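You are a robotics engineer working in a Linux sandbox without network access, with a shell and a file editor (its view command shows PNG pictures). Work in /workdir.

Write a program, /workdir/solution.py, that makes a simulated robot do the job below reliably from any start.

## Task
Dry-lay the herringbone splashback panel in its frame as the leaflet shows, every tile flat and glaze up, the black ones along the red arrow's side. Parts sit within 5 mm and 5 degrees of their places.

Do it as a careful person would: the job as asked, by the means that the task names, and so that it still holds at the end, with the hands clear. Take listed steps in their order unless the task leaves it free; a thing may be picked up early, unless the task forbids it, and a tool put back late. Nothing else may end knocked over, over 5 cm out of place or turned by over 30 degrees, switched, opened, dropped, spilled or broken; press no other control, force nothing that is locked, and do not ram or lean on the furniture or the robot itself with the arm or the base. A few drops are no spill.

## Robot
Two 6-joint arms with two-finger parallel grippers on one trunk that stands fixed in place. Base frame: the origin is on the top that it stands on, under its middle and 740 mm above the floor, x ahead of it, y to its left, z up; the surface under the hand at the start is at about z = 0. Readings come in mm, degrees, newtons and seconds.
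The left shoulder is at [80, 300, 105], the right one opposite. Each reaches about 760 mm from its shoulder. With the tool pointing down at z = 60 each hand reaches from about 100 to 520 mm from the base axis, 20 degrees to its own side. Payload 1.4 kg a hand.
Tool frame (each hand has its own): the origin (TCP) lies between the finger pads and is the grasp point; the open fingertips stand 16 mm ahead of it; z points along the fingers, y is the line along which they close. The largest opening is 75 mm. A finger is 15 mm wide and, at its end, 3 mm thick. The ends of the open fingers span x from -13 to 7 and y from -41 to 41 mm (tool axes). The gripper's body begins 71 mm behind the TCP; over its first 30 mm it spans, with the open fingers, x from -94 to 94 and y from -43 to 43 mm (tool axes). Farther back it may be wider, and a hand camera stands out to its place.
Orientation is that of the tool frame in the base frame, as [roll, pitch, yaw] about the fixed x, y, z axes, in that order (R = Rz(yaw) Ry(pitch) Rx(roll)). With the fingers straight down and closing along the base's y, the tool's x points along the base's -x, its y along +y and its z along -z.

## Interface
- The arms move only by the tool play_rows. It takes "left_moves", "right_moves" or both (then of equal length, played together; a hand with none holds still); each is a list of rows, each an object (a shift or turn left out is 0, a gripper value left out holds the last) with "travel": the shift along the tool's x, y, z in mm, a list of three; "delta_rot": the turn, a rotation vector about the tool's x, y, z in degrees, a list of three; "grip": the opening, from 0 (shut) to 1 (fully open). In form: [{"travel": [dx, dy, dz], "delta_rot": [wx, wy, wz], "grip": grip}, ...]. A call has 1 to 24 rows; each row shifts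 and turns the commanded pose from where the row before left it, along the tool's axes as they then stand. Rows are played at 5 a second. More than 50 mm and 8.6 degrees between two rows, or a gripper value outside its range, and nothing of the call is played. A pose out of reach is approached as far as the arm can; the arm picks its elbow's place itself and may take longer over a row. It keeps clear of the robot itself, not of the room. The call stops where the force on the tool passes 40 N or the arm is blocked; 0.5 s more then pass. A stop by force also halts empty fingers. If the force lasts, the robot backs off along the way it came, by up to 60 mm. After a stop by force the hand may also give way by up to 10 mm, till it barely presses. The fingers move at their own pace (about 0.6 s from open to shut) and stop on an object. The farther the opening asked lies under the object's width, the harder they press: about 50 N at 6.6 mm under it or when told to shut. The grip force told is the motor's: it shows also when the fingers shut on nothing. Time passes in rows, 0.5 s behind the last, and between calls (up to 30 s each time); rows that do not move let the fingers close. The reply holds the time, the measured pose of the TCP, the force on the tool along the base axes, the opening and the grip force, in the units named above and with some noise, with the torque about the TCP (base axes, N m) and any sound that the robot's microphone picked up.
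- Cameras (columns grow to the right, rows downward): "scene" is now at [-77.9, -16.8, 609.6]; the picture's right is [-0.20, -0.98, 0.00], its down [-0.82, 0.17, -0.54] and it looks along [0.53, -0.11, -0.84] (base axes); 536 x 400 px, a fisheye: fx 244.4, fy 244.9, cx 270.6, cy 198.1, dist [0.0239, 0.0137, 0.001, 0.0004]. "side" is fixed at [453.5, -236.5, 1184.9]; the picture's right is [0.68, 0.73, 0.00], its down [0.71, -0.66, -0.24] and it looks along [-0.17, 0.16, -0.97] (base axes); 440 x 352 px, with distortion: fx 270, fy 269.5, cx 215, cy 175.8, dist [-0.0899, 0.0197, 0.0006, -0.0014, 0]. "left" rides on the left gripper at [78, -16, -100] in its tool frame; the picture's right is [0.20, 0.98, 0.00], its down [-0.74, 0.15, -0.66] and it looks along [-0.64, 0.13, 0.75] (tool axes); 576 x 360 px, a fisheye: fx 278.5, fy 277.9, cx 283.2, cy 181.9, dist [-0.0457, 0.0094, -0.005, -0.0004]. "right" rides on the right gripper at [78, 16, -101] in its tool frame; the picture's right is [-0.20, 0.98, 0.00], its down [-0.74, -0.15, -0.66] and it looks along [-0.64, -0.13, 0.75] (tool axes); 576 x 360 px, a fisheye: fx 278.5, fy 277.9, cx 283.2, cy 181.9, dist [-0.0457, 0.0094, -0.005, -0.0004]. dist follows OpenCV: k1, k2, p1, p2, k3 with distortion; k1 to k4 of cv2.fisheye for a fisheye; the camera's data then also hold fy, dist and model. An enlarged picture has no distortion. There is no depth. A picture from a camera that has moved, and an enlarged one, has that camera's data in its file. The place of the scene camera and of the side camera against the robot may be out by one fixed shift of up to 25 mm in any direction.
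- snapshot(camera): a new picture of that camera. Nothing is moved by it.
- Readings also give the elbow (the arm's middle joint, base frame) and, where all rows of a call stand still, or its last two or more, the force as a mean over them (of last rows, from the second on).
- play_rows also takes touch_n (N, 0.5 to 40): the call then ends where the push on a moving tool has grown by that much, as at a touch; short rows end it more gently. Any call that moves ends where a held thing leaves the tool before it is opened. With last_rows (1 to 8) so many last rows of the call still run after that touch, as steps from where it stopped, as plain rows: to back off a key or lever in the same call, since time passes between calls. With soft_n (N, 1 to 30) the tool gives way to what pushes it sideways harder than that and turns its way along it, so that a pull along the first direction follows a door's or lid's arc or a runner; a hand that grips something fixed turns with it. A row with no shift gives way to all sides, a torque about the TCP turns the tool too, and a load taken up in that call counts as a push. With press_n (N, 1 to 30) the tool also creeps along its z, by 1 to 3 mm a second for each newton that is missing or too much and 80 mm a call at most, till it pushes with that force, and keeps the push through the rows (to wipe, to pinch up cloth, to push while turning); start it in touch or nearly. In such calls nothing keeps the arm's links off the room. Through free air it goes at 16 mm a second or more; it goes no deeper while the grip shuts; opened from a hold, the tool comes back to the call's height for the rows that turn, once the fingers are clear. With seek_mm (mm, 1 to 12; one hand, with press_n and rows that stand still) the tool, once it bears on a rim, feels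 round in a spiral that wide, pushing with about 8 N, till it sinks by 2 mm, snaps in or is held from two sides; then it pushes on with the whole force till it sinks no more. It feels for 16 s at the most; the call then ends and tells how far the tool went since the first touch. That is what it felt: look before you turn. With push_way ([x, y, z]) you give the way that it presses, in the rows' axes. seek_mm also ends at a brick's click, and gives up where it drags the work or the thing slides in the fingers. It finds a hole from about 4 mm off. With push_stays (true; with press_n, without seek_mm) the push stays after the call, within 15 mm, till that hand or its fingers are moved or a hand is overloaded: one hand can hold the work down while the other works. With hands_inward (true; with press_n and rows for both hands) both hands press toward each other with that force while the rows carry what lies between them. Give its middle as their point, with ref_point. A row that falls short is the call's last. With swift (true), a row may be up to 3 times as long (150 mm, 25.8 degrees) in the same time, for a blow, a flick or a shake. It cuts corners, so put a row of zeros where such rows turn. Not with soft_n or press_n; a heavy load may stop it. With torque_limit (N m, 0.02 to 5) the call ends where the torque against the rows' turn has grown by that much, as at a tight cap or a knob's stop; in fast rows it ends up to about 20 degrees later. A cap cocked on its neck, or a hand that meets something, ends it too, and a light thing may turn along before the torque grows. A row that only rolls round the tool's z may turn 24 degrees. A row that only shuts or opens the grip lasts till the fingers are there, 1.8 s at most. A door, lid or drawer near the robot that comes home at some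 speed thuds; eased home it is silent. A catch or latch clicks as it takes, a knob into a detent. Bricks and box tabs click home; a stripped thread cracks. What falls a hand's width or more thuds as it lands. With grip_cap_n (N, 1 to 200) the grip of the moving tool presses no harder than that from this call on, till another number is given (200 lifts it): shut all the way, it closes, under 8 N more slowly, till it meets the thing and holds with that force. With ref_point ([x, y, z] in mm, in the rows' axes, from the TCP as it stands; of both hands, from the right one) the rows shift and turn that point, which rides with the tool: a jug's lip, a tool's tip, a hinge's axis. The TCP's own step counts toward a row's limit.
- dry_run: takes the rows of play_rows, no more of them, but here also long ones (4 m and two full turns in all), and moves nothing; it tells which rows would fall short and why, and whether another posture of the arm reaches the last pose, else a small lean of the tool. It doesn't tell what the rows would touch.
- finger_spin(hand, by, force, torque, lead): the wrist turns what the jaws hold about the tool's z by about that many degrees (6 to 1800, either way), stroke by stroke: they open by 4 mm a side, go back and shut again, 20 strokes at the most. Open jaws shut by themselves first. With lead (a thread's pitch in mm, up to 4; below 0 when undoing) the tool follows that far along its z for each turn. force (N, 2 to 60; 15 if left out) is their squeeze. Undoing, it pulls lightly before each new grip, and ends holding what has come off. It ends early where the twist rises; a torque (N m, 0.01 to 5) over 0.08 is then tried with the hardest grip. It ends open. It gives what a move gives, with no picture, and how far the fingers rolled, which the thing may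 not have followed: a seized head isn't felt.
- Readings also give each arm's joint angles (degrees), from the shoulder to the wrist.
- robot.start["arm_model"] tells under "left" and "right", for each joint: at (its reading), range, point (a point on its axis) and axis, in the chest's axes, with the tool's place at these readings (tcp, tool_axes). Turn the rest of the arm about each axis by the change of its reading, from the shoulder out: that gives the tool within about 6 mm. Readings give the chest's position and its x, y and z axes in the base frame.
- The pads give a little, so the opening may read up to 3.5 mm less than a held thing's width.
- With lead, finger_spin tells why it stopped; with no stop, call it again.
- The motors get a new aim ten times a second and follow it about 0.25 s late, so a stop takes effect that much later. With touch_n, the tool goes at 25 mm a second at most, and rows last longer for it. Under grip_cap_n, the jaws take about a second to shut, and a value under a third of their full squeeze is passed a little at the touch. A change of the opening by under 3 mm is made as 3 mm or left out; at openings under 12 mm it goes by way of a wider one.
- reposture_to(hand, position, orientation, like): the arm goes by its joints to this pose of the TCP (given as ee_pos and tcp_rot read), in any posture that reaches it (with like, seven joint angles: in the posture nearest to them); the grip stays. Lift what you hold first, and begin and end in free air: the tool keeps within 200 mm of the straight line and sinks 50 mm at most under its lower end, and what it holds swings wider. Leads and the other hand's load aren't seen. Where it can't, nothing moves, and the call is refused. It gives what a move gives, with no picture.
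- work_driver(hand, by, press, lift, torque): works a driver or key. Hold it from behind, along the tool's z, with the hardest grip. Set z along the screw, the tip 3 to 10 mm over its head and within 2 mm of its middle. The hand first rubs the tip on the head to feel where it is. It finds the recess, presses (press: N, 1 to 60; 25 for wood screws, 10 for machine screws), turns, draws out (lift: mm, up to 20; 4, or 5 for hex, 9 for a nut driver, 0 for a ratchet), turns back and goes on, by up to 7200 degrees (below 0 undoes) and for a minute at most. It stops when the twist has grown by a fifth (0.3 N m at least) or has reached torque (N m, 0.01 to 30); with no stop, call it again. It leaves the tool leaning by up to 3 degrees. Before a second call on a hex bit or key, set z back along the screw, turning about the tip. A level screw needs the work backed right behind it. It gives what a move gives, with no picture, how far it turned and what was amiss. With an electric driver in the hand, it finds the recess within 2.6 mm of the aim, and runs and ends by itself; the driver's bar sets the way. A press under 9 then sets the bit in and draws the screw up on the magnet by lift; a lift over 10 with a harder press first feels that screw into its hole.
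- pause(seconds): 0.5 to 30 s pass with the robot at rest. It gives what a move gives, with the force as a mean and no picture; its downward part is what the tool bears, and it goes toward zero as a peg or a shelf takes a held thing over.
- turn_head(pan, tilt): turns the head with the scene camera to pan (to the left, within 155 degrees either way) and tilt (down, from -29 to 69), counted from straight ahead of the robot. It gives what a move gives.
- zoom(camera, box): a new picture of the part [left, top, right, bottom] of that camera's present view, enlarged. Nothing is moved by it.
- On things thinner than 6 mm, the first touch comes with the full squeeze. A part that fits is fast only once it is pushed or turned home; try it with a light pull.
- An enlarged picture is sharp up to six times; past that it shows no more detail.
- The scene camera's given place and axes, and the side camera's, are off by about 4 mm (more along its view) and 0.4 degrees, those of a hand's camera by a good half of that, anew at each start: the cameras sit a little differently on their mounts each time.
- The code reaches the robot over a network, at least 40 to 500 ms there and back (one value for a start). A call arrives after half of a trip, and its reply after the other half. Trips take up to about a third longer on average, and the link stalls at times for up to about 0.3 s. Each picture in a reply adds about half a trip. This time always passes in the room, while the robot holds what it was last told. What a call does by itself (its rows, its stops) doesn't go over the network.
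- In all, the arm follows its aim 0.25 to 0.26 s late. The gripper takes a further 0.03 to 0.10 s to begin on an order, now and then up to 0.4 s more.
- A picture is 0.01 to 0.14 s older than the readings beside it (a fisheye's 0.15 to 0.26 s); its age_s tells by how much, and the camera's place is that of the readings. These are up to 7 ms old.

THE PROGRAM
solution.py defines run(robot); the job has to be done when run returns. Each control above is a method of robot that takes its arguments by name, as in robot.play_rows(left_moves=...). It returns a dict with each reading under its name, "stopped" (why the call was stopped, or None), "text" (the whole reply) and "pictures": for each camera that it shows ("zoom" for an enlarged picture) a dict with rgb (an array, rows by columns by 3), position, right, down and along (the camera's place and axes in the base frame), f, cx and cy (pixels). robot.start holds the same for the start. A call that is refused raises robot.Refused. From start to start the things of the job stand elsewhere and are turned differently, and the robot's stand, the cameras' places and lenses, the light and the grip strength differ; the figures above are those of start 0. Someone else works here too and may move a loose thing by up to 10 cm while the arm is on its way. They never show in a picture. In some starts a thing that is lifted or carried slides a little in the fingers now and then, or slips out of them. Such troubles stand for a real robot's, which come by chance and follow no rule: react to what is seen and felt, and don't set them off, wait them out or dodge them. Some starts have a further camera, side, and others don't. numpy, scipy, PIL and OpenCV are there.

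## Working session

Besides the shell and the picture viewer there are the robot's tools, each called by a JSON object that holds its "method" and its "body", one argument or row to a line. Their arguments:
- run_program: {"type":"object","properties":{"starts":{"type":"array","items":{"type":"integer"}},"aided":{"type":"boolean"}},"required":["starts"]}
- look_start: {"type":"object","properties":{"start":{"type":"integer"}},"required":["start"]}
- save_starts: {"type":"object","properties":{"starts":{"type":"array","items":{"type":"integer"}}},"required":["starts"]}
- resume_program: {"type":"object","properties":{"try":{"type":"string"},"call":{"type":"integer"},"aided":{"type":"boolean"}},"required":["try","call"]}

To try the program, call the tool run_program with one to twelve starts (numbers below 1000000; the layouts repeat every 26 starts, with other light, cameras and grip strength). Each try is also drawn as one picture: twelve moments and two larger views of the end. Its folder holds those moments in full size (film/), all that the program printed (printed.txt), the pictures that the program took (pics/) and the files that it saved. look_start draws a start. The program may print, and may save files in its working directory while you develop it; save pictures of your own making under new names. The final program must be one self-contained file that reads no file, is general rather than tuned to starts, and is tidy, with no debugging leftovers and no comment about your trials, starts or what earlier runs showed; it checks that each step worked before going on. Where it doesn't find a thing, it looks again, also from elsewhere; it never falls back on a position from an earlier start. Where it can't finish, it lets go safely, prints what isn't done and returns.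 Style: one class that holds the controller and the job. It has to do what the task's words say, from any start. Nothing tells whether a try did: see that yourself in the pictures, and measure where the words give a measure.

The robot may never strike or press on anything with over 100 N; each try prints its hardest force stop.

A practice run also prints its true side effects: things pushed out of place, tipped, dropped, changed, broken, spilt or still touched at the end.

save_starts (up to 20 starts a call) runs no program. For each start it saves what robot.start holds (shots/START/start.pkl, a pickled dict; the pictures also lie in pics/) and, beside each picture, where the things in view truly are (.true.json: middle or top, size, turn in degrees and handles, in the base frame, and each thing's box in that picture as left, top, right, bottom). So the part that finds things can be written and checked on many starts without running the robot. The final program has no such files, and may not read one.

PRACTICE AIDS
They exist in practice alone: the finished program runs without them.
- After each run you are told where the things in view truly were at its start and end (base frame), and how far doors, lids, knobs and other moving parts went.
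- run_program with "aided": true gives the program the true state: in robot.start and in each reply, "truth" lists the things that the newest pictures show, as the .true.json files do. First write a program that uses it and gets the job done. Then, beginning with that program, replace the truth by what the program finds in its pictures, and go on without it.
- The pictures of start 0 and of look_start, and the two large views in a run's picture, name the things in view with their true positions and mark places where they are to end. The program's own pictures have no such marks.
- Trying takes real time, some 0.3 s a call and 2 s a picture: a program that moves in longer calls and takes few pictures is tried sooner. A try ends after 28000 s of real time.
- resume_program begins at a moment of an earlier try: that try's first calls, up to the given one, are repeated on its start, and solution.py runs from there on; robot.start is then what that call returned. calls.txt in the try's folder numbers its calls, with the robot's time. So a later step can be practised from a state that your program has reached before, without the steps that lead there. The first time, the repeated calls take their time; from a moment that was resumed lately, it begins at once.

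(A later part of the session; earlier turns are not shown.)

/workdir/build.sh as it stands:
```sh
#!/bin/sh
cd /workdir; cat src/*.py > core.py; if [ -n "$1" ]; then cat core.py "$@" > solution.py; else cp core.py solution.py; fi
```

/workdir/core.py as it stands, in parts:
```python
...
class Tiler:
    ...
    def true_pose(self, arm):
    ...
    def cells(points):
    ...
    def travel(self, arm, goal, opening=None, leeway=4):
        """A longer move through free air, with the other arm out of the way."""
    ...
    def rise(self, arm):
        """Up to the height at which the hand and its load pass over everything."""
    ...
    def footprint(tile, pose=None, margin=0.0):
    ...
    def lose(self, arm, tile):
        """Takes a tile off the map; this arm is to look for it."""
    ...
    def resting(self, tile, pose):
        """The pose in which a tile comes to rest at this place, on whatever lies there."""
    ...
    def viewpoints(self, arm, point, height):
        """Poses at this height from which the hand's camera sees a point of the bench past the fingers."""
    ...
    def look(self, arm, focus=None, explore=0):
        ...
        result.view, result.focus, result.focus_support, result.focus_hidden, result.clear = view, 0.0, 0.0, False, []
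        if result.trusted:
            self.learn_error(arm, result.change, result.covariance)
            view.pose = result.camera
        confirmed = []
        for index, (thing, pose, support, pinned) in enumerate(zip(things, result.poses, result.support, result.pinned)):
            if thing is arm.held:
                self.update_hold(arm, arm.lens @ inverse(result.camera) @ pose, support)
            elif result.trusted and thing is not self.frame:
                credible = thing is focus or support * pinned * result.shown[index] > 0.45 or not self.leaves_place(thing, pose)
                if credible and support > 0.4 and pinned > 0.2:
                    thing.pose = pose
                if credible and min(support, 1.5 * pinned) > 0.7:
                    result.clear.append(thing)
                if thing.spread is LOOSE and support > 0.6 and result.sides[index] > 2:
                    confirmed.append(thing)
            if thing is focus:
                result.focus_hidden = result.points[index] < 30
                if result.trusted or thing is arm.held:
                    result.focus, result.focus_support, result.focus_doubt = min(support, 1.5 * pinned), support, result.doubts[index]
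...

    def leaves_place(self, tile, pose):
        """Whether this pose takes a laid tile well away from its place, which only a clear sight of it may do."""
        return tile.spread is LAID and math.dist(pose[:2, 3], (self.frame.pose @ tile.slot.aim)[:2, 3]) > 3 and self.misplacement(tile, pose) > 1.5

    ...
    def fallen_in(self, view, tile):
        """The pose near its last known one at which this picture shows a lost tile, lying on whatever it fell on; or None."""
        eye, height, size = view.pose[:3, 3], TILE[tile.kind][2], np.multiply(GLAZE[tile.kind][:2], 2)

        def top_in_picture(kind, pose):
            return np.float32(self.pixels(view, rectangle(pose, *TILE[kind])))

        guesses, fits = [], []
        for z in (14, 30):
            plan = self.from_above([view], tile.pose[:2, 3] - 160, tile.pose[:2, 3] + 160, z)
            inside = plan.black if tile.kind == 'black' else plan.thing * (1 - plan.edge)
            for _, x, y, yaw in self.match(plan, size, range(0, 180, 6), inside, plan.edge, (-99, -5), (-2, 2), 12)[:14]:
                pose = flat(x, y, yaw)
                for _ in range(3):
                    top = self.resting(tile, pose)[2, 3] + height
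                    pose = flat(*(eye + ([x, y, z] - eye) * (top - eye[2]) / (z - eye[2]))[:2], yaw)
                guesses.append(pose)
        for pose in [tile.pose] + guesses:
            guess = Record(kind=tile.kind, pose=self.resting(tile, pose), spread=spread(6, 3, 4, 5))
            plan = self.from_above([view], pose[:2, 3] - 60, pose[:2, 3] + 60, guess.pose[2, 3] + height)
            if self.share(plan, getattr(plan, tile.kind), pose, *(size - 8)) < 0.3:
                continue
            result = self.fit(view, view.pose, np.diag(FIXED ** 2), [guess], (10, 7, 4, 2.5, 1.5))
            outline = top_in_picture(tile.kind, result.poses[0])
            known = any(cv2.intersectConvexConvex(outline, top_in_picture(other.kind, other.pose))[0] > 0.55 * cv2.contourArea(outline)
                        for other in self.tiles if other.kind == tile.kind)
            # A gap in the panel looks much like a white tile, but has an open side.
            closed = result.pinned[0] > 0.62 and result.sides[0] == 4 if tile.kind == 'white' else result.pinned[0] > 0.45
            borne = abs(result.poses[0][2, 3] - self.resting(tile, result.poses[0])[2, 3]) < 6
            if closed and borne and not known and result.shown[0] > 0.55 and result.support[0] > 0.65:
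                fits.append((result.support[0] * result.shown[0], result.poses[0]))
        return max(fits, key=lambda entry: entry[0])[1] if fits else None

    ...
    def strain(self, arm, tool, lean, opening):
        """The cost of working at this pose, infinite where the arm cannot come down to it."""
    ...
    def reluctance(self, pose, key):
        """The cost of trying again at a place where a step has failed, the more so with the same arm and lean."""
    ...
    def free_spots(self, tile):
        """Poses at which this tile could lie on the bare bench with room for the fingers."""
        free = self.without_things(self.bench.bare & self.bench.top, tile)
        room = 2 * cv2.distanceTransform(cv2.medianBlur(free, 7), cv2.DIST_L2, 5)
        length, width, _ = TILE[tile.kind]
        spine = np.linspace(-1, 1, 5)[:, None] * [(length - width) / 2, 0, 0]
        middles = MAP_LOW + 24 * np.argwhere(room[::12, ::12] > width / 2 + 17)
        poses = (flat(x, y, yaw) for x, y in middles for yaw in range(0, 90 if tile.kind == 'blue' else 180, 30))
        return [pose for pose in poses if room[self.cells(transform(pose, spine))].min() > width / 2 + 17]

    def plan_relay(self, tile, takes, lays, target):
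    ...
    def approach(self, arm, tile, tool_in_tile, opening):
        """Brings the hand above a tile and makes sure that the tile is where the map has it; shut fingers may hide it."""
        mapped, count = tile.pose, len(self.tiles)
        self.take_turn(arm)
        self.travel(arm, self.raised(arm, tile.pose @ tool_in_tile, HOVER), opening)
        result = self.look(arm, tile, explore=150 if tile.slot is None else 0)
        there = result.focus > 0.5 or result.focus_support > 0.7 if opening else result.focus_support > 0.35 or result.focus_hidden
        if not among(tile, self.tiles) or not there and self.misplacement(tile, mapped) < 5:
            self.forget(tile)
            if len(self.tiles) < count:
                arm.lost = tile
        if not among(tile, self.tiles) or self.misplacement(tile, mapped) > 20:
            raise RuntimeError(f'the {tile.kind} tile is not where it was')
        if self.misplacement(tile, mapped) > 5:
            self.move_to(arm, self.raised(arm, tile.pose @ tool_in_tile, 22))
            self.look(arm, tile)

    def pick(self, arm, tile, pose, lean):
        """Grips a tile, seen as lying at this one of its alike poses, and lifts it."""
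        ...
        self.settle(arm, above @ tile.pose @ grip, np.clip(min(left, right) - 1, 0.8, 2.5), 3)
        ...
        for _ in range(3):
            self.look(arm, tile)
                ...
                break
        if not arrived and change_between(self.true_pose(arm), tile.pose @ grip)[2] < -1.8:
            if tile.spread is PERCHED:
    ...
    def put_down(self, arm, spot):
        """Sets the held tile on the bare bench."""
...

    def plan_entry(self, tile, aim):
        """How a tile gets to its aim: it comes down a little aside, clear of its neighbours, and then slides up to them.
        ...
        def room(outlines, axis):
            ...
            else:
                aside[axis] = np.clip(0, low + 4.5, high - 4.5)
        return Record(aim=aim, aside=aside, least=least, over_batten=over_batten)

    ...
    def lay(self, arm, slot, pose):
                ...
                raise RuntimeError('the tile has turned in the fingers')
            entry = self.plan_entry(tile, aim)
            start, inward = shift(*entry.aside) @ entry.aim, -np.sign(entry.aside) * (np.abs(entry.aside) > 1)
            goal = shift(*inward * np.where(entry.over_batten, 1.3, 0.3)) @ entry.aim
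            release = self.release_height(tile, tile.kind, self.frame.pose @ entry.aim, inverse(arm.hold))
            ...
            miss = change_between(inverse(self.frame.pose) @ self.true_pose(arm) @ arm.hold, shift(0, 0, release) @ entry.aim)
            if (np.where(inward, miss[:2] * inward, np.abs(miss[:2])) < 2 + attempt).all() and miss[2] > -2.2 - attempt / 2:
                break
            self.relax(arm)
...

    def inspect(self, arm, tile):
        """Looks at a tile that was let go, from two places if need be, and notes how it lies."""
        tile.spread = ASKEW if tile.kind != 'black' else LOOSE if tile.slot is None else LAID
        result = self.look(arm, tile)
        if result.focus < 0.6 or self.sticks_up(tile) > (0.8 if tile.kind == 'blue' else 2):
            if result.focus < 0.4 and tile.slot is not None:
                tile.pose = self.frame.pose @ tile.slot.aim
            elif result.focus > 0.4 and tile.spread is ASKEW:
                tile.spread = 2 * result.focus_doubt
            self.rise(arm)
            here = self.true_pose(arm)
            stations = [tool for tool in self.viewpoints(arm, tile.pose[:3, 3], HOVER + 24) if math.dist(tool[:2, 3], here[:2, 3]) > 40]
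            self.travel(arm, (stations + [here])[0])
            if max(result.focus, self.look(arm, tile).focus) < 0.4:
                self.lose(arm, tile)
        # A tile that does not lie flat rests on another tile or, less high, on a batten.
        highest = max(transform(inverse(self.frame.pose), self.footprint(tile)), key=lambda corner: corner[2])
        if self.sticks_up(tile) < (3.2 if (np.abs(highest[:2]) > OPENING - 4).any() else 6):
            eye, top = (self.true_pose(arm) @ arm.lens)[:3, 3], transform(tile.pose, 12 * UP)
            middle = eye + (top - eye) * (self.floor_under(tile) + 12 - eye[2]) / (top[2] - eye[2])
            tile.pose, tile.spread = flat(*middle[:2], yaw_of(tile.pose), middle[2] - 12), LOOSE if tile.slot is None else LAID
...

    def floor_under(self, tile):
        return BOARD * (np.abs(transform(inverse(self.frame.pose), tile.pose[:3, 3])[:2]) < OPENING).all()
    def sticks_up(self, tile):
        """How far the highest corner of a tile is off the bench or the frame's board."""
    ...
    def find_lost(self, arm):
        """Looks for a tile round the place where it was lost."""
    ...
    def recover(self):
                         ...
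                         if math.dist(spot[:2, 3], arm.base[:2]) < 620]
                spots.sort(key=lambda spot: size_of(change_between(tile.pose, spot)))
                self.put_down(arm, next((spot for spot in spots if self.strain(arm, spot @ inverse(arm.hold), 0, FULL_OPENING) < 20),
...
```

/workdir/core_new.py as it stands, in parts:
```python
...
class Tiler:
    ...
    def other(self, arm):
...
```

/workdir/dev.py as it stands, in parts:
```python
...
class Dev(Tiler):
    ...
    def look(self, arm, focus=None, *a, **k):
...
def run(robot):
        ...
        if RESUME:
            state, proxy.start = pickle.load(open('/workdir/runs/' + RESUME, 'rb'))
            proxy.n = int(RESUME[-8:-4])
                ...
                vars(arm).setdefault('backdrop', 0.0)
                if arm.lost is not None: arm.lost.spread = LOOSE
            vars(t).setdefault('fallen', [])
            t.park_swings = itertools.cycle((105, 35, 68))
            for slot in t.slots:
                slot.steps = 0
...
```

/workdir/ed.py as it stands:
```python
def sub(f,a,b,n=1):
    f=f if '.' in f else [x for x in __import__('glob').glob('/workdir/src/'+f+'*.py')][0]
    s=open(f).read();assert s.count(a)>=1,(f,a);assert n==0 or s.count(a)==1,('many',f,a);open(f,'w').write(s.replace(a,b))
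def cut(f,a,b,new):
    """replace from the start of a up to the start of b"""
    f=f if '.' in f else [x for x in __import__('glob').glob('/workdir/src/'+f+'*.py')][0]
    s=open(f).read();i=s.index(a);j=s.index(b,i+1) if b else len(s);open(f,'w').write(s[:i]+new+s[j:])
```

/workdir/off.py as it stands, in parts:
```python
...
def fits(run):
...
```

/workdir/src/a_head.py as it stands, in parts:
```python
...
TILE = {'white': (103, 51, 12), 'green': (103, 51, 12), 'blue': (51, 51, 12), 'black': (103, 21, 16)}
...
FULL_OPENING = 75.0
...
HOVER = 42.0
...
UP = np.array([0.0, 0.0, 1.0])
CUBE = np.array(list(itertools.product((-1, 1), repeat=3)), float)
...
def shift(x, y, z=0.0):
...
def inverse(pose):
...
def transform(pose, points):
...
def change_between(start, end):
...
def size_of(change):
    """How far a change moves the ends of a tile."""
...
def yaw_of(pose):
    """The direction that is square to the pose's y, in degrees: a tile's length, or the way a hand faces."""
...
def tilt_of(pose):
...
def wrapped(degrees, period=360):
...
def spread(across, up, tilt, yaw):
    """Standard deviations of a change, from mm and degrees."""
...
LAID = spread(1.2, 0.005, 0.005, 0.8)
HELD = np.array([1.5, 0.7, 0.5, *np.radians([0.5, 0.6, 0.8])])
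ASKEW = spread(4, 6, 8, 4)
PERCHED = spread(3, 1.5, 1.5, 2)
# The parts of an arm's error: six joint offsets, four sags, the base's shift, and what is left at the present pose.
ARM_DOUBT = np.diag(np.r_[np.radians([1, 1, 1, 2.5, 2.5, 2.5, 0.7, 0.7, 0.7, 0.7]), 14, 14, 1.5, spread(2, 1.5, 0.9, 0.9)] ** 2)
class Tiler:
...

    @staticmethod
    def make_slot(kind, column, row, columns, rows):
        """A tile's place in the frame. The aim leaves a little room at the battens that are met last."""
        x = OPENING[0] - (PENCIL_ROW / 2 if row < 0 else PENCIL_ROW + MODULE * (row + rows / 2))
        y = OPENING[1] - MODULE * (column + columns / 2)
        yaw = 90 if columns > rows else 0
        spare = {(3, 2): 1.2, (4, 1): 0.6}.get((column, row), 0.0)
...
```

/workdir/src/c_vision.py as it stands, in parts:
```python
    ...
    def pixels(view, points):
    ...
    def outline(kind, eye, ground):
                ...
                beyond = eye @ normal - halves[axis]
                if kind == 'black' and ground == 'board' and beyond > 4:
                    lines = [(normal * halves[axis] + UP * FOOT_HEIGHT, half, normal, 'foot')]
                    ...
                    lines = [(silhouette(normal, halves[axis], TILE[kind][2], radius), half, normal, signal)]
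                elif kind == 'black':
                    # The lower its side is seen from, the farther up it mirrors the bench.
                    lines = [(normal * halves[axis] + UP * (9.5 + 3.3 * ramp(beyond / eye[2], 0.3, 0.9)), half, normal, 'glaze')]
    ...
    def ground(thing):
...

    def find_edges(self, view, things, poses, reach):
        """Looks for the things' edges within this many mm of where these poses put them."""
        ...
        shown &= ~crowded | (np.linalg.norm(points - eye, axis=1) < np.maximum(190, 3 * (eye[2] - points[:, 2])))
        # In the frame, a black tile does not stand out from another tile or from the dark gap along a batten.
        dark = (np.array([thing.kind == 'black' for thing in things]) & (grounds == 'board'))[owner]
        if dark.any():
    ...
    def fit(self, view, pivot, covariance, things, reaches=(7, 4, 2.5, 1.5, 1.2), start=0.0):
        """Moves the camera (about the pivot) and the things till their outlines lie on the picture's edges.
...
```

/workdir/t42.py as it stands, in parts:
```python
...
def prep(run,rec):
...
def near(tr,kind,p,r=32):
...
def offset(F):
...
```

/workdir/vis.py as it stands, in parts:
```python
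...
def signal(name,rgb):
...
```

```bash
cd /workdir && cp -r src src_ctx9 && cat > /tmp/ed1.py <<'EOF'
import sys; sys.path.insert(0,'/workdir')
from ed import *
# pencils: held ones too
sub('c', "if kind == 'black' and ground == 'board' and beyond > 4:", "if kind == 'black' and ground != 'wood' and beyond > 4:")
sub('c', "# In the frame, a black tile does not stand out from another tile or from the dark gap along a batten.\n        dark = (np.array([thing.kind == 'black' for thing in things]) & (grounds == 'board'))[owner]",
         "# Off the bench, a black tile does not stand out from another tile or from the dark gap along a batten.\n        dark = (np.array([thing.kind == 'black' for thing in things]) & (grounds != 'wood'))[owner]")
sub('c', """                elif kind == 'black':
                    # The lower""", """                elif kind == 'black':
                    # The lower""")
# no creep along the length
sub('d', """            elif result.trusted and thing is not self.frame:
""", """            elif result.trusted and thing is not self.frame:
                if thing.kind == 'black' and thing.spread is LAID:
                    pose = self.drawn_back(pose, thing.pose, 1)
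""")
sub('d', """    def leaves_place(self, tile, pose):""", """    @staticmethod
    def drawn_back(pose, earlier, part):
        \"\"\"Takes back this part of a shift along the length: the ends of a black tile in the frame are hard to make out.\"\"\"
        return pose @ shift(part * (inverse(pose) @ earlier)[0, 3], 0)

    def leaves_place(self, tile, pose):""")
sub('a', "ASKEW = spread(4, 6, 8, 4)\n", "ASKEW = spread(4, 6, 8, 4)\nLEVEL = spread(3, 0.005, 0.005, 3)\n")
cut('f', "    def inspect(self, arm, tile):", "        # A tile that does not lie flat rests", '''    def inspect(self, arm, tile):
        """Looks at a tile that was let go, from two places if need be, and notes how it lies."""
        expected, in_row = tile.pose, tile.kind == 'black' and tile.slot is not None
        tile.spread = LEVEL if tile.kind == 'black' else ASKEW
        result = self.look(arm, tile)
        if in_row or result.focus < 0.6 or self.sticks_up(tile) > (0.8 if tile.kind == 'blue' else 2):
            if in_row:
                tile.pose = expected
            elif result.focus < 0.4 and tile.slot is not None:
                tile.pose = self.frame.pose @ tile.slot.aim
            elif result.focus > 0.4 and tile.spread is ASKEW:
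                tile.spread = 2 * result.focus_doubt
            self.rise(arm)
            self.travel(arm, self.second_viewpoint(arm, tile, in_row))
            again = self.look(arm, tile)
            if max(result.focus, again.focus) < 0.4 and not (in_row and again.focus_hidden):
                self.lose(arm, tile)
            if in_row:
                tile.pose = self.drawn_back(tile.pose, expected, 0.5)
''')
sub('f', "    def floor_under(self, tile):", '''    def second_viewpoint(self, arm, tile, from_inside):
        """Another pose to see a tile from, if asked with the camera over the frame's inside rather than over the black row."""
        here = self.true_pose(arm)
        tools = [tool for tool in self.viewpoints(arm, tile.pose[:3, 3], HOVER + 24) if math.dist(tool[:2, 3], here[:2, 3]) > 40]
        inside = [tool for tool in tools if from_inside and (tile.pose - tool @ arm.lens)[:3, 3] @ self.frame.pose[:3, 0] > 50]
        return (inside + tools + [here])[0]

    def floor_under(self, tile):''')
# entry
sub('f', "def plan_entry(self, tile, aim):", "def plan_entry(self, tile, aim, clear=4.5):")
sub('f', "                aside[axis] = np.clip(0, low + 4.5, high - 4.5)\n", "                aside[axis] = np.clip(0, low + min(clear, (high - low) / 2), high - min(clear, (high - low) / 2))\n")
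sub('f', """            entry = self.plan_entry(tile, aim)
            start, inward""", """            entry = self.plan_entry(tile, aim, 4.5 + 2 * attempt)
            start, inward""")
sub('f', "np.where(entry.over_batten, 1.3, 0.3)", "np.where(entry.over_batten, 1.3 + 1.2 * attempt, 0.3)")
sub('f', """            if (np.where(inward, miss[:2] * inward, np.abs(miss[:2])) < 2 + attempt).all() and miss[2] > -2.2 - attempt / 2:
""", """            down = miss[2] > -2.2 - attempt / 2 * (tile.kind != 'black')
            if down and (np.where(inward, miss[:2] * inward, np.abs(miss[:2])) < 2 + attempt).all():
""")
# pick
sub('f', """            self.look(arm, tile)
            before = arm.reading
""", """            seen = self.look(arm, tile).focus > 0.5
            before = arm.reading
""")
sub('f', """        if not arrived and change_between(self.true_pose(arm), tile.pose @ grip)[2] < -1.8:""",
"""        if not seen and self.reluctance(tile.pose, None) < 150:
            arm.doubt = arm.doubt + ARM_DOUBT / 4
            raise RuntimeError(f'the {tile.kind} tile is not seen between the fingers')
        if not arrived and change_between(self.true_pose(arm), tile.pose @ grip)[2] < -1.8:""")
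# spots
sub('e', "        return [pose for pose in poses if room[self.cells(transform(pose, spine))].min() > width / 2 + 17]",
"""        return [pose for pose in poses if room[self.cells(transform(pose, spine))].min() > width / 2 + 17
                and room[self.cells(self.footprint(tile, pose))].min() > 12]""")
cut('f', "                spots.sort(key=lambda spot: size_of(change_between(tile.pose, spot)))", "            if arm.lost is not None:\n                self.find_lost(arm)\n\n    def is_done", """                spots.sort(key=lambda spot: size_of(change_between(tile.pose, spot)) + 4 * self.reluctance(spot, None))
                spot = next((spot for spot in spots if self.strain(arm, spot @ inverse(arm.hold), 0, FULL_OPENING) < 20),
                            self.resting(tile, self.true_pose(arm) @ arm.hold))
                self.setbacks.append((spot, arm.name))
                self.put_down(arm, spot)
                self.setbacks.pop()
""")
# fallen_in
cut('d', "        def top_in_picture(kind, pose):", "        guesses, fits = [], []", """        def in_picture(pose):
            return cv2.convexHull(np.float32(self.pixels(view, transform(pose, (CUBE + UP) * TILE[tile.kind] / 2))))

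""")
sub('d', """            outline = top_in_picture(tile.kind, result.poses[0])
            known = any(cv2.intersectConvexConvex(outline, top_in_picture(other.kind, other.pose))[0] > 0.55 * cv2.contourArea(outline)
""", """            outline = in_picture(result.poses[0])
            known = any(cv2.intersectConvexConvex(outline, in_picture(other.pose))[0] > 0.55 * cv2.contourArea(outline)
""")
sub('d', "borne = abs(result.poses[0][2, 3] - self.resting(tile, result.poses[0])[2, 3]) < 6\n", "borne = abs(result.poses[0][2, 3] - self.resting(tile, result.poses[0])[2, 3]) < 6 and tilt_of(result.poses[0]) < 35\n")
EOF
python3 /tmp/ed1.py && ./build.sh dev.py && python3 -c "import core" && cat t42.py t43.py | head -80
```

```text
"""laid pencils against truth"""
import off,sys,glob,random
from off import *
from multiprocessing import Pool
cv2.setNumThreads(1)
def prep(run,rec):
    t,v,cov,things,camera,poses,tr=load(run,rec)
    for x in things: x.spread=next((s for s in (LOOSE,LAID,HELD,ASKEW,PERCHED) if s.shape==x.spread.shape and np.allclose(s,x.spread)),x.spread)
    t.frame=things[0]
    return t,v,cov,things,camera,poses,tr
def near(tr,kind,p,r=32):
    m=min([m for m in tr if kind in m['name'] and 'tile' in m['name']],key=lambda m:math.dist(m['centre'][:2],p[:2,3]),default=None)
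    return m if m and math.dist(m['centre'][:2],p[:2,3])<r else None
def offset(F):
    d=[]
    for n in F:
        _,_,_,things,_,_,poses,tr=F[n][0]
        for x,p in zip(things,poses):
            if x.kind=='white' and not x.held and 8<p[2,3]<11 and (inverse(things[0].pose)@p)[0,3]>20 and (m:=near(tr,'white',p)): d.append(p[:2,3]-m['centre'][:2])
    return np.median(d,0) if d else None
def one(run):
    F=fits(run);o=offset(F);out=[];random.seed(1)
    if o is None: return out
    ns=[n for n in sorted(F) if any(x.kind=='black' and 8<x.pose[2,3]<11 and not x.held for x in F[n][0][3])]
    early=[n for n in ns if sum(x.kind not in('black','frame') and 8<x.pose[2,3]<11 and not x.held for x in F[n][0][3])<5]
    for n in random.sample(early,min(len(early),22))+random.sample(ns,8):
        t,v,cov,things,camera,poses,tr=prep(run,F[n][0])
        idx=[i for i,x in enumerate(things) if x.kind=='black' and 8<x.pose[2,3]<11 and not x.held]
        for i in idx: things[i].spread=spread(3,.005,.005,3)
        r=t.fit(v,v.tool,cov,things)
        for i in idx:
            m=near(tr,'black',r.poses[i])
            if not m or r.points[i]<12: continue
            d=things[0].pose[:2,:2].T@(r.poses[i][:2,3]-o-m['centre'][:2]);eye=transform(inverse(things[0].pose),r.camera[:3,3])-(inverse(things[0].pose)@r.poses[i])[:3,3]
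            e=r.edges;mine=e.owner==i
            out.append(dict(run=run,n=n,d=d,yaw=wrapped(yaw_of(r.poses[i])-m['yaw'],180),eye=eye,sup=r.support[i],pin=r.pinned[i],pts=r.points[i],
               foot=(mine&(e.axis==1)&(e.signal=='foot')).sum(),sil=(mine&(e.axis==1)&(e.signal=='black')).sum(),xy=r.poses[i][:2,3].round(),ends=(mine&(e.axis==0)&e.agrees).sum(),ef=(mine&(e.axis==0)&e.agrees&(e.signal=='foot')).sum(),es=(mine&(e.axis==0)&e.agrees&(e.signal=='black')).sum()))
    return out
if __name__=='__main__':
    runs=[r.split('/')[1] for r in sorted(glob.glob('runs/03[04]_*'))]
    with Pool(2) as p: R=sum(p.map(one,runs,1),[])
    pickle.dump(R,open('t42.pkl','wb'))
import pickle,numpy as np
np.set_printoptions(precision=2,suppress=True,linewidth=200)
R=pickle.load(open('t42.pkl','rb'))
for name,f in (('top,batten side',lambda r:r['eye'][0]>-13 and r['eye'][0]<40),('far batten side',lambda r:r['eye'][0]>=40),('top,inner',lambda r:-40<r['eye'][0]<=-13),('side foot',lambda r:-110<r['eye'][0]<=-40 and r['foot']>10),('far foot',lambda r:r['eye'][0]<=-110 and r['foot']>10),('side hemmed',lambda r:r['eye'][0]<=-40 and r['foot']<=10)):
    a=[r for r in R if f(r) and r['foot']+r['sil']>=12]
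    if not a: continue
    q=lambda k,p=(2,10,50,90,98):np.percentile([k(r) for r in a],p)
    print(f'{name:16}',len(a),'x',q(lambda r:r['d'][0]),'y',q(lambda r:r['d'][1]),'yaw',q(lambda r:r['yaw'],(2,10,90,98)),'sup',q(lambda r:r['sup'],(2,10,50)))
print([(r['run'][4:],r['n'],r['d'].round(1),round(r['yaw'],1),round(r['sup'],2),r['eye'].round(),int(r['pts'])) for r in R if (abs(r['d'][0])>2.8 or abs(r['yaw'])>2.8) and r['sup']>.6][:14])
for name,f in (('foot only',lambda r:r['ef']>=4 and r['es']==0),('sil only',lambda r:r['es']>=4 and r['ef']==0),('both',lambda r:r['es']>=4 and r['ef']>=4),('none',lambda r:r['ends']==0)):
  for nm,g in (('near',lambda r:np.linalg.norm(r['eye'])<200),('far',lambda r:np.linalg.norm(r['eye'])>=200)):
    a=[r['d'][1]*np.sign(r['eye'][1]) for r in R if f(r) and g(r)]
    if a: print(name,nm,len(a),np.percentile(a,(2,10,50,90,98)))
```

```bash
cd /workdir && cat off.py | head -40 && cat > t47.py <<'EOF'
"""held pencils against truth"""
from t42 import *
def one(run):
    F=fits(run);o=offset(F);out=[];random.seed(1)
    if o is None: return out
    ns=[n for n in sorted(F) if any(x.kind=='black' and x.held for x in F[n][0][3])]
    for n in ns[:26]:
        t,v,cov,things,camera,poses,tr=prep(run,F[n][0])
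        i=[i for i,x in enumerate(things) if x.held][0]
        r=t.fit(v,v.tool,cov,things)
        m=near(tr,'black',r.poses[i])
        if not m: continue
        c=lambda p:things[0].pose[:2,:2].T@(transform(p,[0,0,8])[:2]-o-m['centre'][:2])
        inframe=np.abs((inverse(things[0].pose)@r.poses[i])[:2,3]).max()<150
        out.append(dict(run=run,n=n,z=r.poses[i][2,3],inframe=inframe,new=np.r_[c(r.poses[i]),wrapped(yaw_of(r.poses[i])-m['yaw'],180)],old=np.r_[c(poses[i]),wrapped(yaw_of(poses[i])-m['yaw'],180)],sup=r.support[i],pin=r.pinned[i],pts=r.points[i]))
    return out
if __name__=='__main__':
    runs=[r.split('/')[1] for r in sorted(glob.glob('runs/034_*'))]
    with Pool(2) as p: R=sum(p.map(one,runs,1),[])
    np.set_printoptions(precision=2,suppress=True,linewidth=200)
    for name,f in (('bench',lambda r:not r['inframe']),('frame high',lambda r:r['inframe'] and r['z']>24),('frame low',lambda r:r['inframe'] and r['z']<=24)):
        a=[r for r in R if f(r)]
        print(name,len(a),'sup',np.percentile([r['sup'] for r in a],(2,10,50)),'pin',np.percentile([r['pin'] for r in a],(2,10,50)),'pts',np.percentile([r['pts'] for r in a],(2,10,50)))
        for k in ('old','new'): print('  ',k,*[np.percentile([r[k][j] for r in a],(2,10,50,90,98)) for j in range(3)])
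EOF
time python3 t47.py
```

```text
"""offline access to saved fits"""
import pickle,numpy as np,cv2,importlib,math
import core
from core import *
from dbg import *
np.set_printoptions(precision=2,suppress=True,linewidth=200)
def fits(run):
    out={}
    with open(f'runs/{run}/fits.pkl','rb') as f:
        while True:
            try:r=pickle.load(f)
            except Exception:break
            out.setdefault(r[0],[]).append(r)
    return out
def load(run,rec,first=0):
    n,light,cov,things,a,camera,poses,truth=rec
    v=Record(**vars(light));im=cv2.imread(picof('runs/'+run,n-first))[:,:,::-1]
    v.rgb=Tiler.balanced(im.astype('f4'));v.covered=np.unpackbits(light.covered).reshape(im.shape[:2])
    t=Tiler.__new__(Tiler);t.arms=[Record(held=next((x for x in things if x.held),None))]
    return t,v,cov,things,camera,poses,truth
bench 62 sup [0.71 0.81 1.  ] pin [0.53 0.67 1.  ] pts [21.22 27.2  31.  ]
   old [-1.99 -0.95  0.43  2.01  2.78] [-1.09 -0.49  0.56  1.78  2.89] [-1.58 -0.9  -0.13  0.46  0.73]
   new [-1.51 -0.54  0.46  2.49  4.39] [-1.61 -0.97  0.69  2.11  4.28] [-1.17 -0.83 -0.15  0.5   0.75]
frame high 56 sup [0.91 1.   1.  ] pin [0.   0.   0.83] pts [ 9.  9. 19.]
   old [-1.16 -0.75 -0.05  0.67  1.02] [-1.18 -0.74  0.33  2.04  2.34] [-0.73 -0.49  0.1   0.46  0.84]
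   new [-1.02 -0.61  0.    0.65  1.15] [-1.57 -0.49  0.36  1.89  2.28] [-0.87 -0.53 -0.12  0.46  1.06]
frame low 50 sup [0.61 0.83 1.  ] pin [0.   0.   0.83] pts [ 9.  9. 17.]
   old [-0.92 -0.75 -0.04  0.95  1.4 ] [-0.78 -0.5   0.59  2.27  5.32] [-1.92 -0.9  -0.21  0.64  0.78]
   new [-0.77 -0.7  -0.04  0.71  1.36] [-1.07 -0.34  0.35  1.8   2.67] [-1.11 -0.74 -0.14  0.65  0.71]
real	0m6.528s
user	0m11.641s
sys	0m0.275s
```

```bash
cd /workdir && sed -i "s/out.append(dict(run=run,n=n,z=/out.append(dict(dh=change_between(np.eye(4),inverse(inverse(camera)@poses[i])@inverse(r.camera)@r.poses[i])*[1,1,1,57,57,57],run=run,n=n,z=/" t47.py && cat >> t47.py <<'EOF'
        print('   dh',*[np.percentile([r['dh'][j] for r in a],(2,50,98)) for j in (0,1,2,5)])
EOF
python3 t47.py | grep -v -e old -e new
```

```text
bench 62 sup [0.71 0.81 1.  ] pin [0.53 0.67 1.  ] pts [21.22 27.2  31.  ]
   dh [-1.15  0.5   3.64] [-0.69  0.09  0.33] [-0.16 -0.06  0.55] [-0.37 -0.02  0.35]
frame high 56 sup [0.91 1.   1.  ] pin [0.   0.   0.83] pts [ 9.  9. 19.]
   dh [-0.18  0.6   2.34] [-0.59 -0.06  0.33] [-0.13 -0.03  0.12] [-0.59 -0.05  0.28]
frame low 50 sup [0.61 0.83 1.  ] pin [0.   0.   0.83] pts [ 9.  9. 17.]
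   dh [-0.4  0.5  2.6] [-1.67 -0.07  0.36] [-0.16 -0.02  0.24] [-0.82 -0.    1.26]
```

```bash
cd /workdir && cat >> t47.py <<'EOF'
    for r in R:
        if abs(r['dh'][0])>1.6: print(r['run'],r['n'],r['inframe'],round(r['z']),r['dh'][:2],'old',r['old'],'new',r['new'],round(r['sup'],2),r['pts'])
EOF
python3 t47.py | tail -n +13; cat t37.py
```

```text
034_start19 65 True 43 [1.7  0.28] old [-0.3   0.11  0.84] new [-0.03 -1.64  1.27] 1.0 19
034_start19 74 True 14 [1.94 0.3 ] old [0.24 1.25 0.57] new [ 0.35 -0.61  1.15] 1.0 11
034_start19 154 False 12 [2.75 0.31] old [ 1.05  0.02 -0.27] new [ 3.68 -1.1  -0.23] 0.94 32
034_start19 158 True 40 [ 2.51 -0.13] old [ 0.02  2.06 -0.33] new [-0.22 -0.52 -0.87] 1.0 24
034_start19 164 True 11 [1.71 0.22] old [ 0.13  5.77 -0.89] new [-0.51 -0.14 -1.  ] 0.94 18
034_start27 67 True 13 [1.74 0.35] old [ 0.94  3.37 -0.49] new [ 1.06  1.76 -0.08] 0.94 16
034_start27 119 True 41 [2.17 0.19] old [0.54 2.36 0.27] new [ 0.87 -0.12  0.32] 1.0 27
034_start27 124 True 17 [1.76 0.26] old [ 0.76  1.76 -0.37] new [ 0.71 -0.14 -0.14] 1.0 17
034_start27 132 True 30 [2.07 0.33] old [-0.1   1.64  0.1 ] new [ 0.32 -0.51  0.3 ] 1.0 16
034_start27 134 True 29 [2.06 0.28] old [0.93 1.75 0.28] new [ 1.35 -0.46  0.37] 1.0 16
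034_start27 140 True 18 [1.89 0.24] old [ 0.41  1.91 -0.07] new [ 0.71 -0.17 -0.03] 1.0 17
034_start27 147 True 29 [2.01 0.19] old [0.17 2.18 0.33] new [ 0.61 -0.12  0.36] 1.0 25
034_start27 149 True 27 [2.03 0.31] old [-0.11  2.39  0.34] new [0.45 0.08 0.43] 1.0 17
034_start27 155 True 17 [1.69 0.2 ] old [ 0.2   3.03 -0.08] new [ 0.68  0.33 -0.04] 1.0 26
034_start29 142 False 15 [ 2.67 -0.2 ] old [-1.9   0.68 -0.98] new [-0.97 -1.96 -1.22] 0.97 30
034_start29 146 True 40 [2.34 0.02] old [-0.84  2.15 -0.6 ] new [-0.81 -0.31 -0.5 ] 0.96 24
034_start29 150 True 19 [ 2.6  -1.23] old [ 1.22  2.25 -1.75] new [-0.12 -0.24 -0.61] 0.65 17
034_start29 156 True 20 [ 2.68 -1.17] old [ 0.53  2.5  -1.91] new [-0.76 -0.31 -0.68] 0.61 18
034_start34 32 False 12 [ 2.44 -0.17] old [2.42 1.79 0.23] new [ 2.63 -0.75  0.02] 1.0 32
034_start34 37 True 40 [ 2.24 -0.19] old [-0.54 -0.59 -0.09] new [-0.33  1.72 -0.2 ] 1.0 28
034_start34 42 True 12 [ 1.97 -0.27] old [ 0.24 -0.78 -0.01] new [ 0.52  1.29 -0.01] 1.0 22
034_start36 95 False 6 [ 5.73 -0.74] old [ 1.33  1.45 -0.44] new [ 5.11  6.19 -0.17] 0.82 17
034_start36 119 True 42 [ 1.76 -0.06] old [ 0.1  -0.16  0.29] new [0.02 1.58 0.11] 1.0 13
034_start50 139 False 13 [3.89 0.4 ] old [1.38 0.37 0.38] new [1.08 4.54 0.06] 0.87 30
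034_start6 34 True 40 [ 2.29 -0.14] old [ 0.52 -0.08 -0.46] new [ 0.67  2.3  -0.51] 1.0 23
034_start6 39 True 11 [ 2.38 -0.23] old [ 0.62  0.17 -0.22] new [ 0.85  2.62 -0.19] 1.0 17
"""enlarge the focus tile in looks: t37.py run x y kind n..."""
import off,sys
from off import *
run=sys.argv[1];x,y=map(float,sys.argv[2:4]);kind=sys.argv[4];F=fits(run);ims=[]
for n in map(int,sys.argv[5:]):
    t,v,cov,things,camera,poses,tr=load(run,F[n][0])
    r=t.fit(v,v.tool,cov,things)
    i=min(range(1,len(things)),key=lambda i:math.dist(things[i].pose[:2,3],(x,y))+999*(things[i].kind!=kind))
    v.pose=r.camera
    c=t.pixels(v,transform(r.poses[i],[0,0,12]));h=80;k=3.5
    M=np.float32([[k,0,-(c[0]-h)*k],[0,k,-(c[1]-h)*k]])
    im=cv2.warpAffine(np.uint8(255*(np.clip(v.rgb[:,:,::-1],0,255)/255)**0.6),M,(int(2*h*k),)*2,flags=cv2.INTER_CUBIC)
    e=r.edges
    for u,f,a,o in zip(e.pixels,e.found,e.agrees,e.owner):
        if o==i: cv2.circle(im,tuple(int(q*16) for q in M@np.r_[u,1]),18,(0,255,0) if a else (0,0,255) if f else (255,0,255),-1,cv2.LINE_AA,4)
    print(n,r.poses[i][:3,3],round(tilt_of(r.poses[i]),1),set(e.signal[e.owner==i]))
    ims.append(im)
while len(ims)%2: ims.append(ims[0]*0)
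cv2.imwrite('pics/z.png',np.vstack([np.hstack(ims[i:i+2]) for i in range(0,len(ims),2)]))
```

```bash
cd /workdir && cat > t48.py <<'EOF'
"""enlarge the held tile: t48.py run:n ..."""
from t42 import *
ims=[]
for a in sys.argv[1:]:
    run,n=a.split(':');F=fits(run)
    t,v,cov,things,camera,poses,tr=prep(run,F[int(n)][0])
    r=t.fit(v,v.tool,cov,things)
    i=[i for i,x in enumerate(things) if x.held][0]
    v.pose=r.camera
    c=t.pixels(v,transform(r.poses[i],[0,0,12]));h=130;k=1.7
    M=np.float32([[k,0,-(c[0]-h)*k],[0,k,-(c[1]-h+10)*k]])
    im=cv2.warpAffine(np.uint8(255*(np.clip(v.rgb[:,:,::-1],0,255)/255)**0.6),M,(int(2*h*k),)*2,flags=cv2.INTER_CUBIC)
    e=r.edges
    for u,f,a,o in zip(e.pixels,e.found,e.agrees,e.owner):
        if o==i: cv2.circle(im,tuple(int(q*16) for q in M@np.r_[u,1]),18,(0,255,0) if a else (0,0,255) if f else (255,0,255),-1,cv2.LINE_AA,4)
    print(n,transform(inverse(r.poses[i]),r.camera[:3,3]),set(e.signal[e.owner==i]))
    ims.append(im)
while len(ims)%3: ims.append(ims[0]*0)
cv2.imwrite('pics/z.png',np.vstack([np.hstack(ims[i:i+3]) for i in range(0,len(ims),3)]))
EOF
python3 t48.py 034_start19:154 034_start36:95 034_start50:139 034_start6:34 034_start27:119 034_start34:37
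```

```text
154 [-115.21  -17.01   88.7 ] {np.str_('black'), np.str_('foot')}
95 [-139.52   17.74   48.98] {np.str_('black'), np.str_('foot')}
139 [-129.89  -13.87   49.76] {np.str_('black'), np.str_('foot')}
34 [-108.66   15.67   90.22] {np.str_('black'), np.str_('foot')}
119 [-106.11  -16.63   92.81] {np.str_('black'), np.str_('foot')}
37 [-110.27   19.23   94.15] {np.str_('black'), np.str_('foot')}
```

View /workdir/pics/z.png

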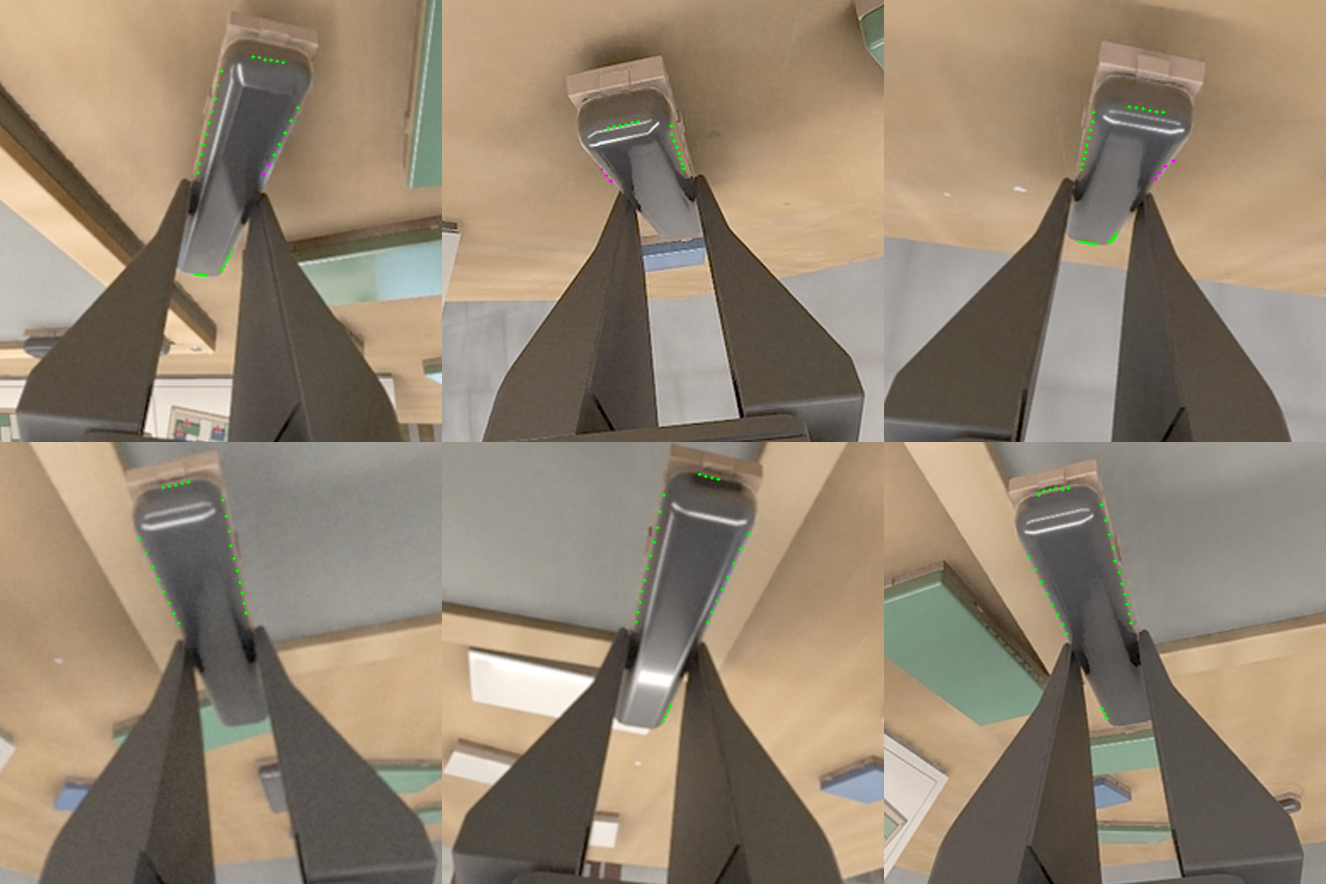

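```bash
cd /workdir && python3 - <<'EOF'
from ed import *
cut('c', "    @staticmethod\n    def ground(thing):", "    def find_edges(", '''    def ground(self, thing):
        """What a thing is seen against: the bench's wood, the frame's board that it lies on, or the air above that."""
        if thing.spread is HELD:
            return 'air' if self.floor_under(thing) else 'wood'
        return 'board' if thing.pose[2, 3] > 3 else 'wood'

''')
sub('c', "# Off the bench, a black tile does not", "# In the frame, a black tile does not")
EOF
./build.sh dev.py && python3 t47.py | head -12
```

```text
bench 62 sup [0.75 0.9  1.  ] pin [0.6  0.76 1.  ] pts [28. 29. 30.]
   old [-1.99 -0.95  0.43  2.01  2.78] [-1.09 -0.49  0.56  1.78  2.89] [-1.58 -0.9  -0.13  0.46  0.73]
   new [-2.05 -1.05  0.59  1.93  2.7 ] [-1.04 -0.53  0.62  1.76  2.88] [-1.16 -0.84 -0.16  0.5   0.88]
   dh [-0.34 -0.03  0.24] [-0.43  0.05  0.45] [-0.17  0.    0.18] [-0.61 -0.02  0.89]
frame high 56 sup [0.91 1.   1.  ] pin [0.   0.   0.83] pts [ 9.  9. 19.]
   old [-1.16 -0.75 -0.05  0.67  1.02] [-1.18 -0.74  0.33  2.04  2.34] [-0.73 -0.49  0.1   0.46  0.84]
   new [-1.02 -0.61  0.    0.65  1.15] [-1.57 -0.49  0.36  1.89  2.28] [-0.87 -0.53 -0.12  0.46  1.06]
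   dh [-0.18  0.6   2.34] [-0.59 -0.06  0.33] [-0.13 -0.03  0.12] [-0.59 -0.05  0.28]
frame low 50 sup [0.61 0.83 1.  ] pin [0.   0.   0.83] pts [ 9.  9. 17.]
   old [-0.92 -0.75 -0.04  0.95  1.4 ] [-0.78 -0.5   0.59  2.27  5.32] [-1.92 -0.9  -0.21  0.64  0.78]
   new [-0.77 -0.7  -0.04  0.71  1.36] [-1.07 -0.34  0.35  1.8   2.67] [-1.11 -0.74 -0.14  0.65  0.71]
   dh [-0.4  0.5  2.6] [-1.67 -0.07  0.36] [-0.16 -0.02  0.24] [-0.82 -0.    1.26]
```

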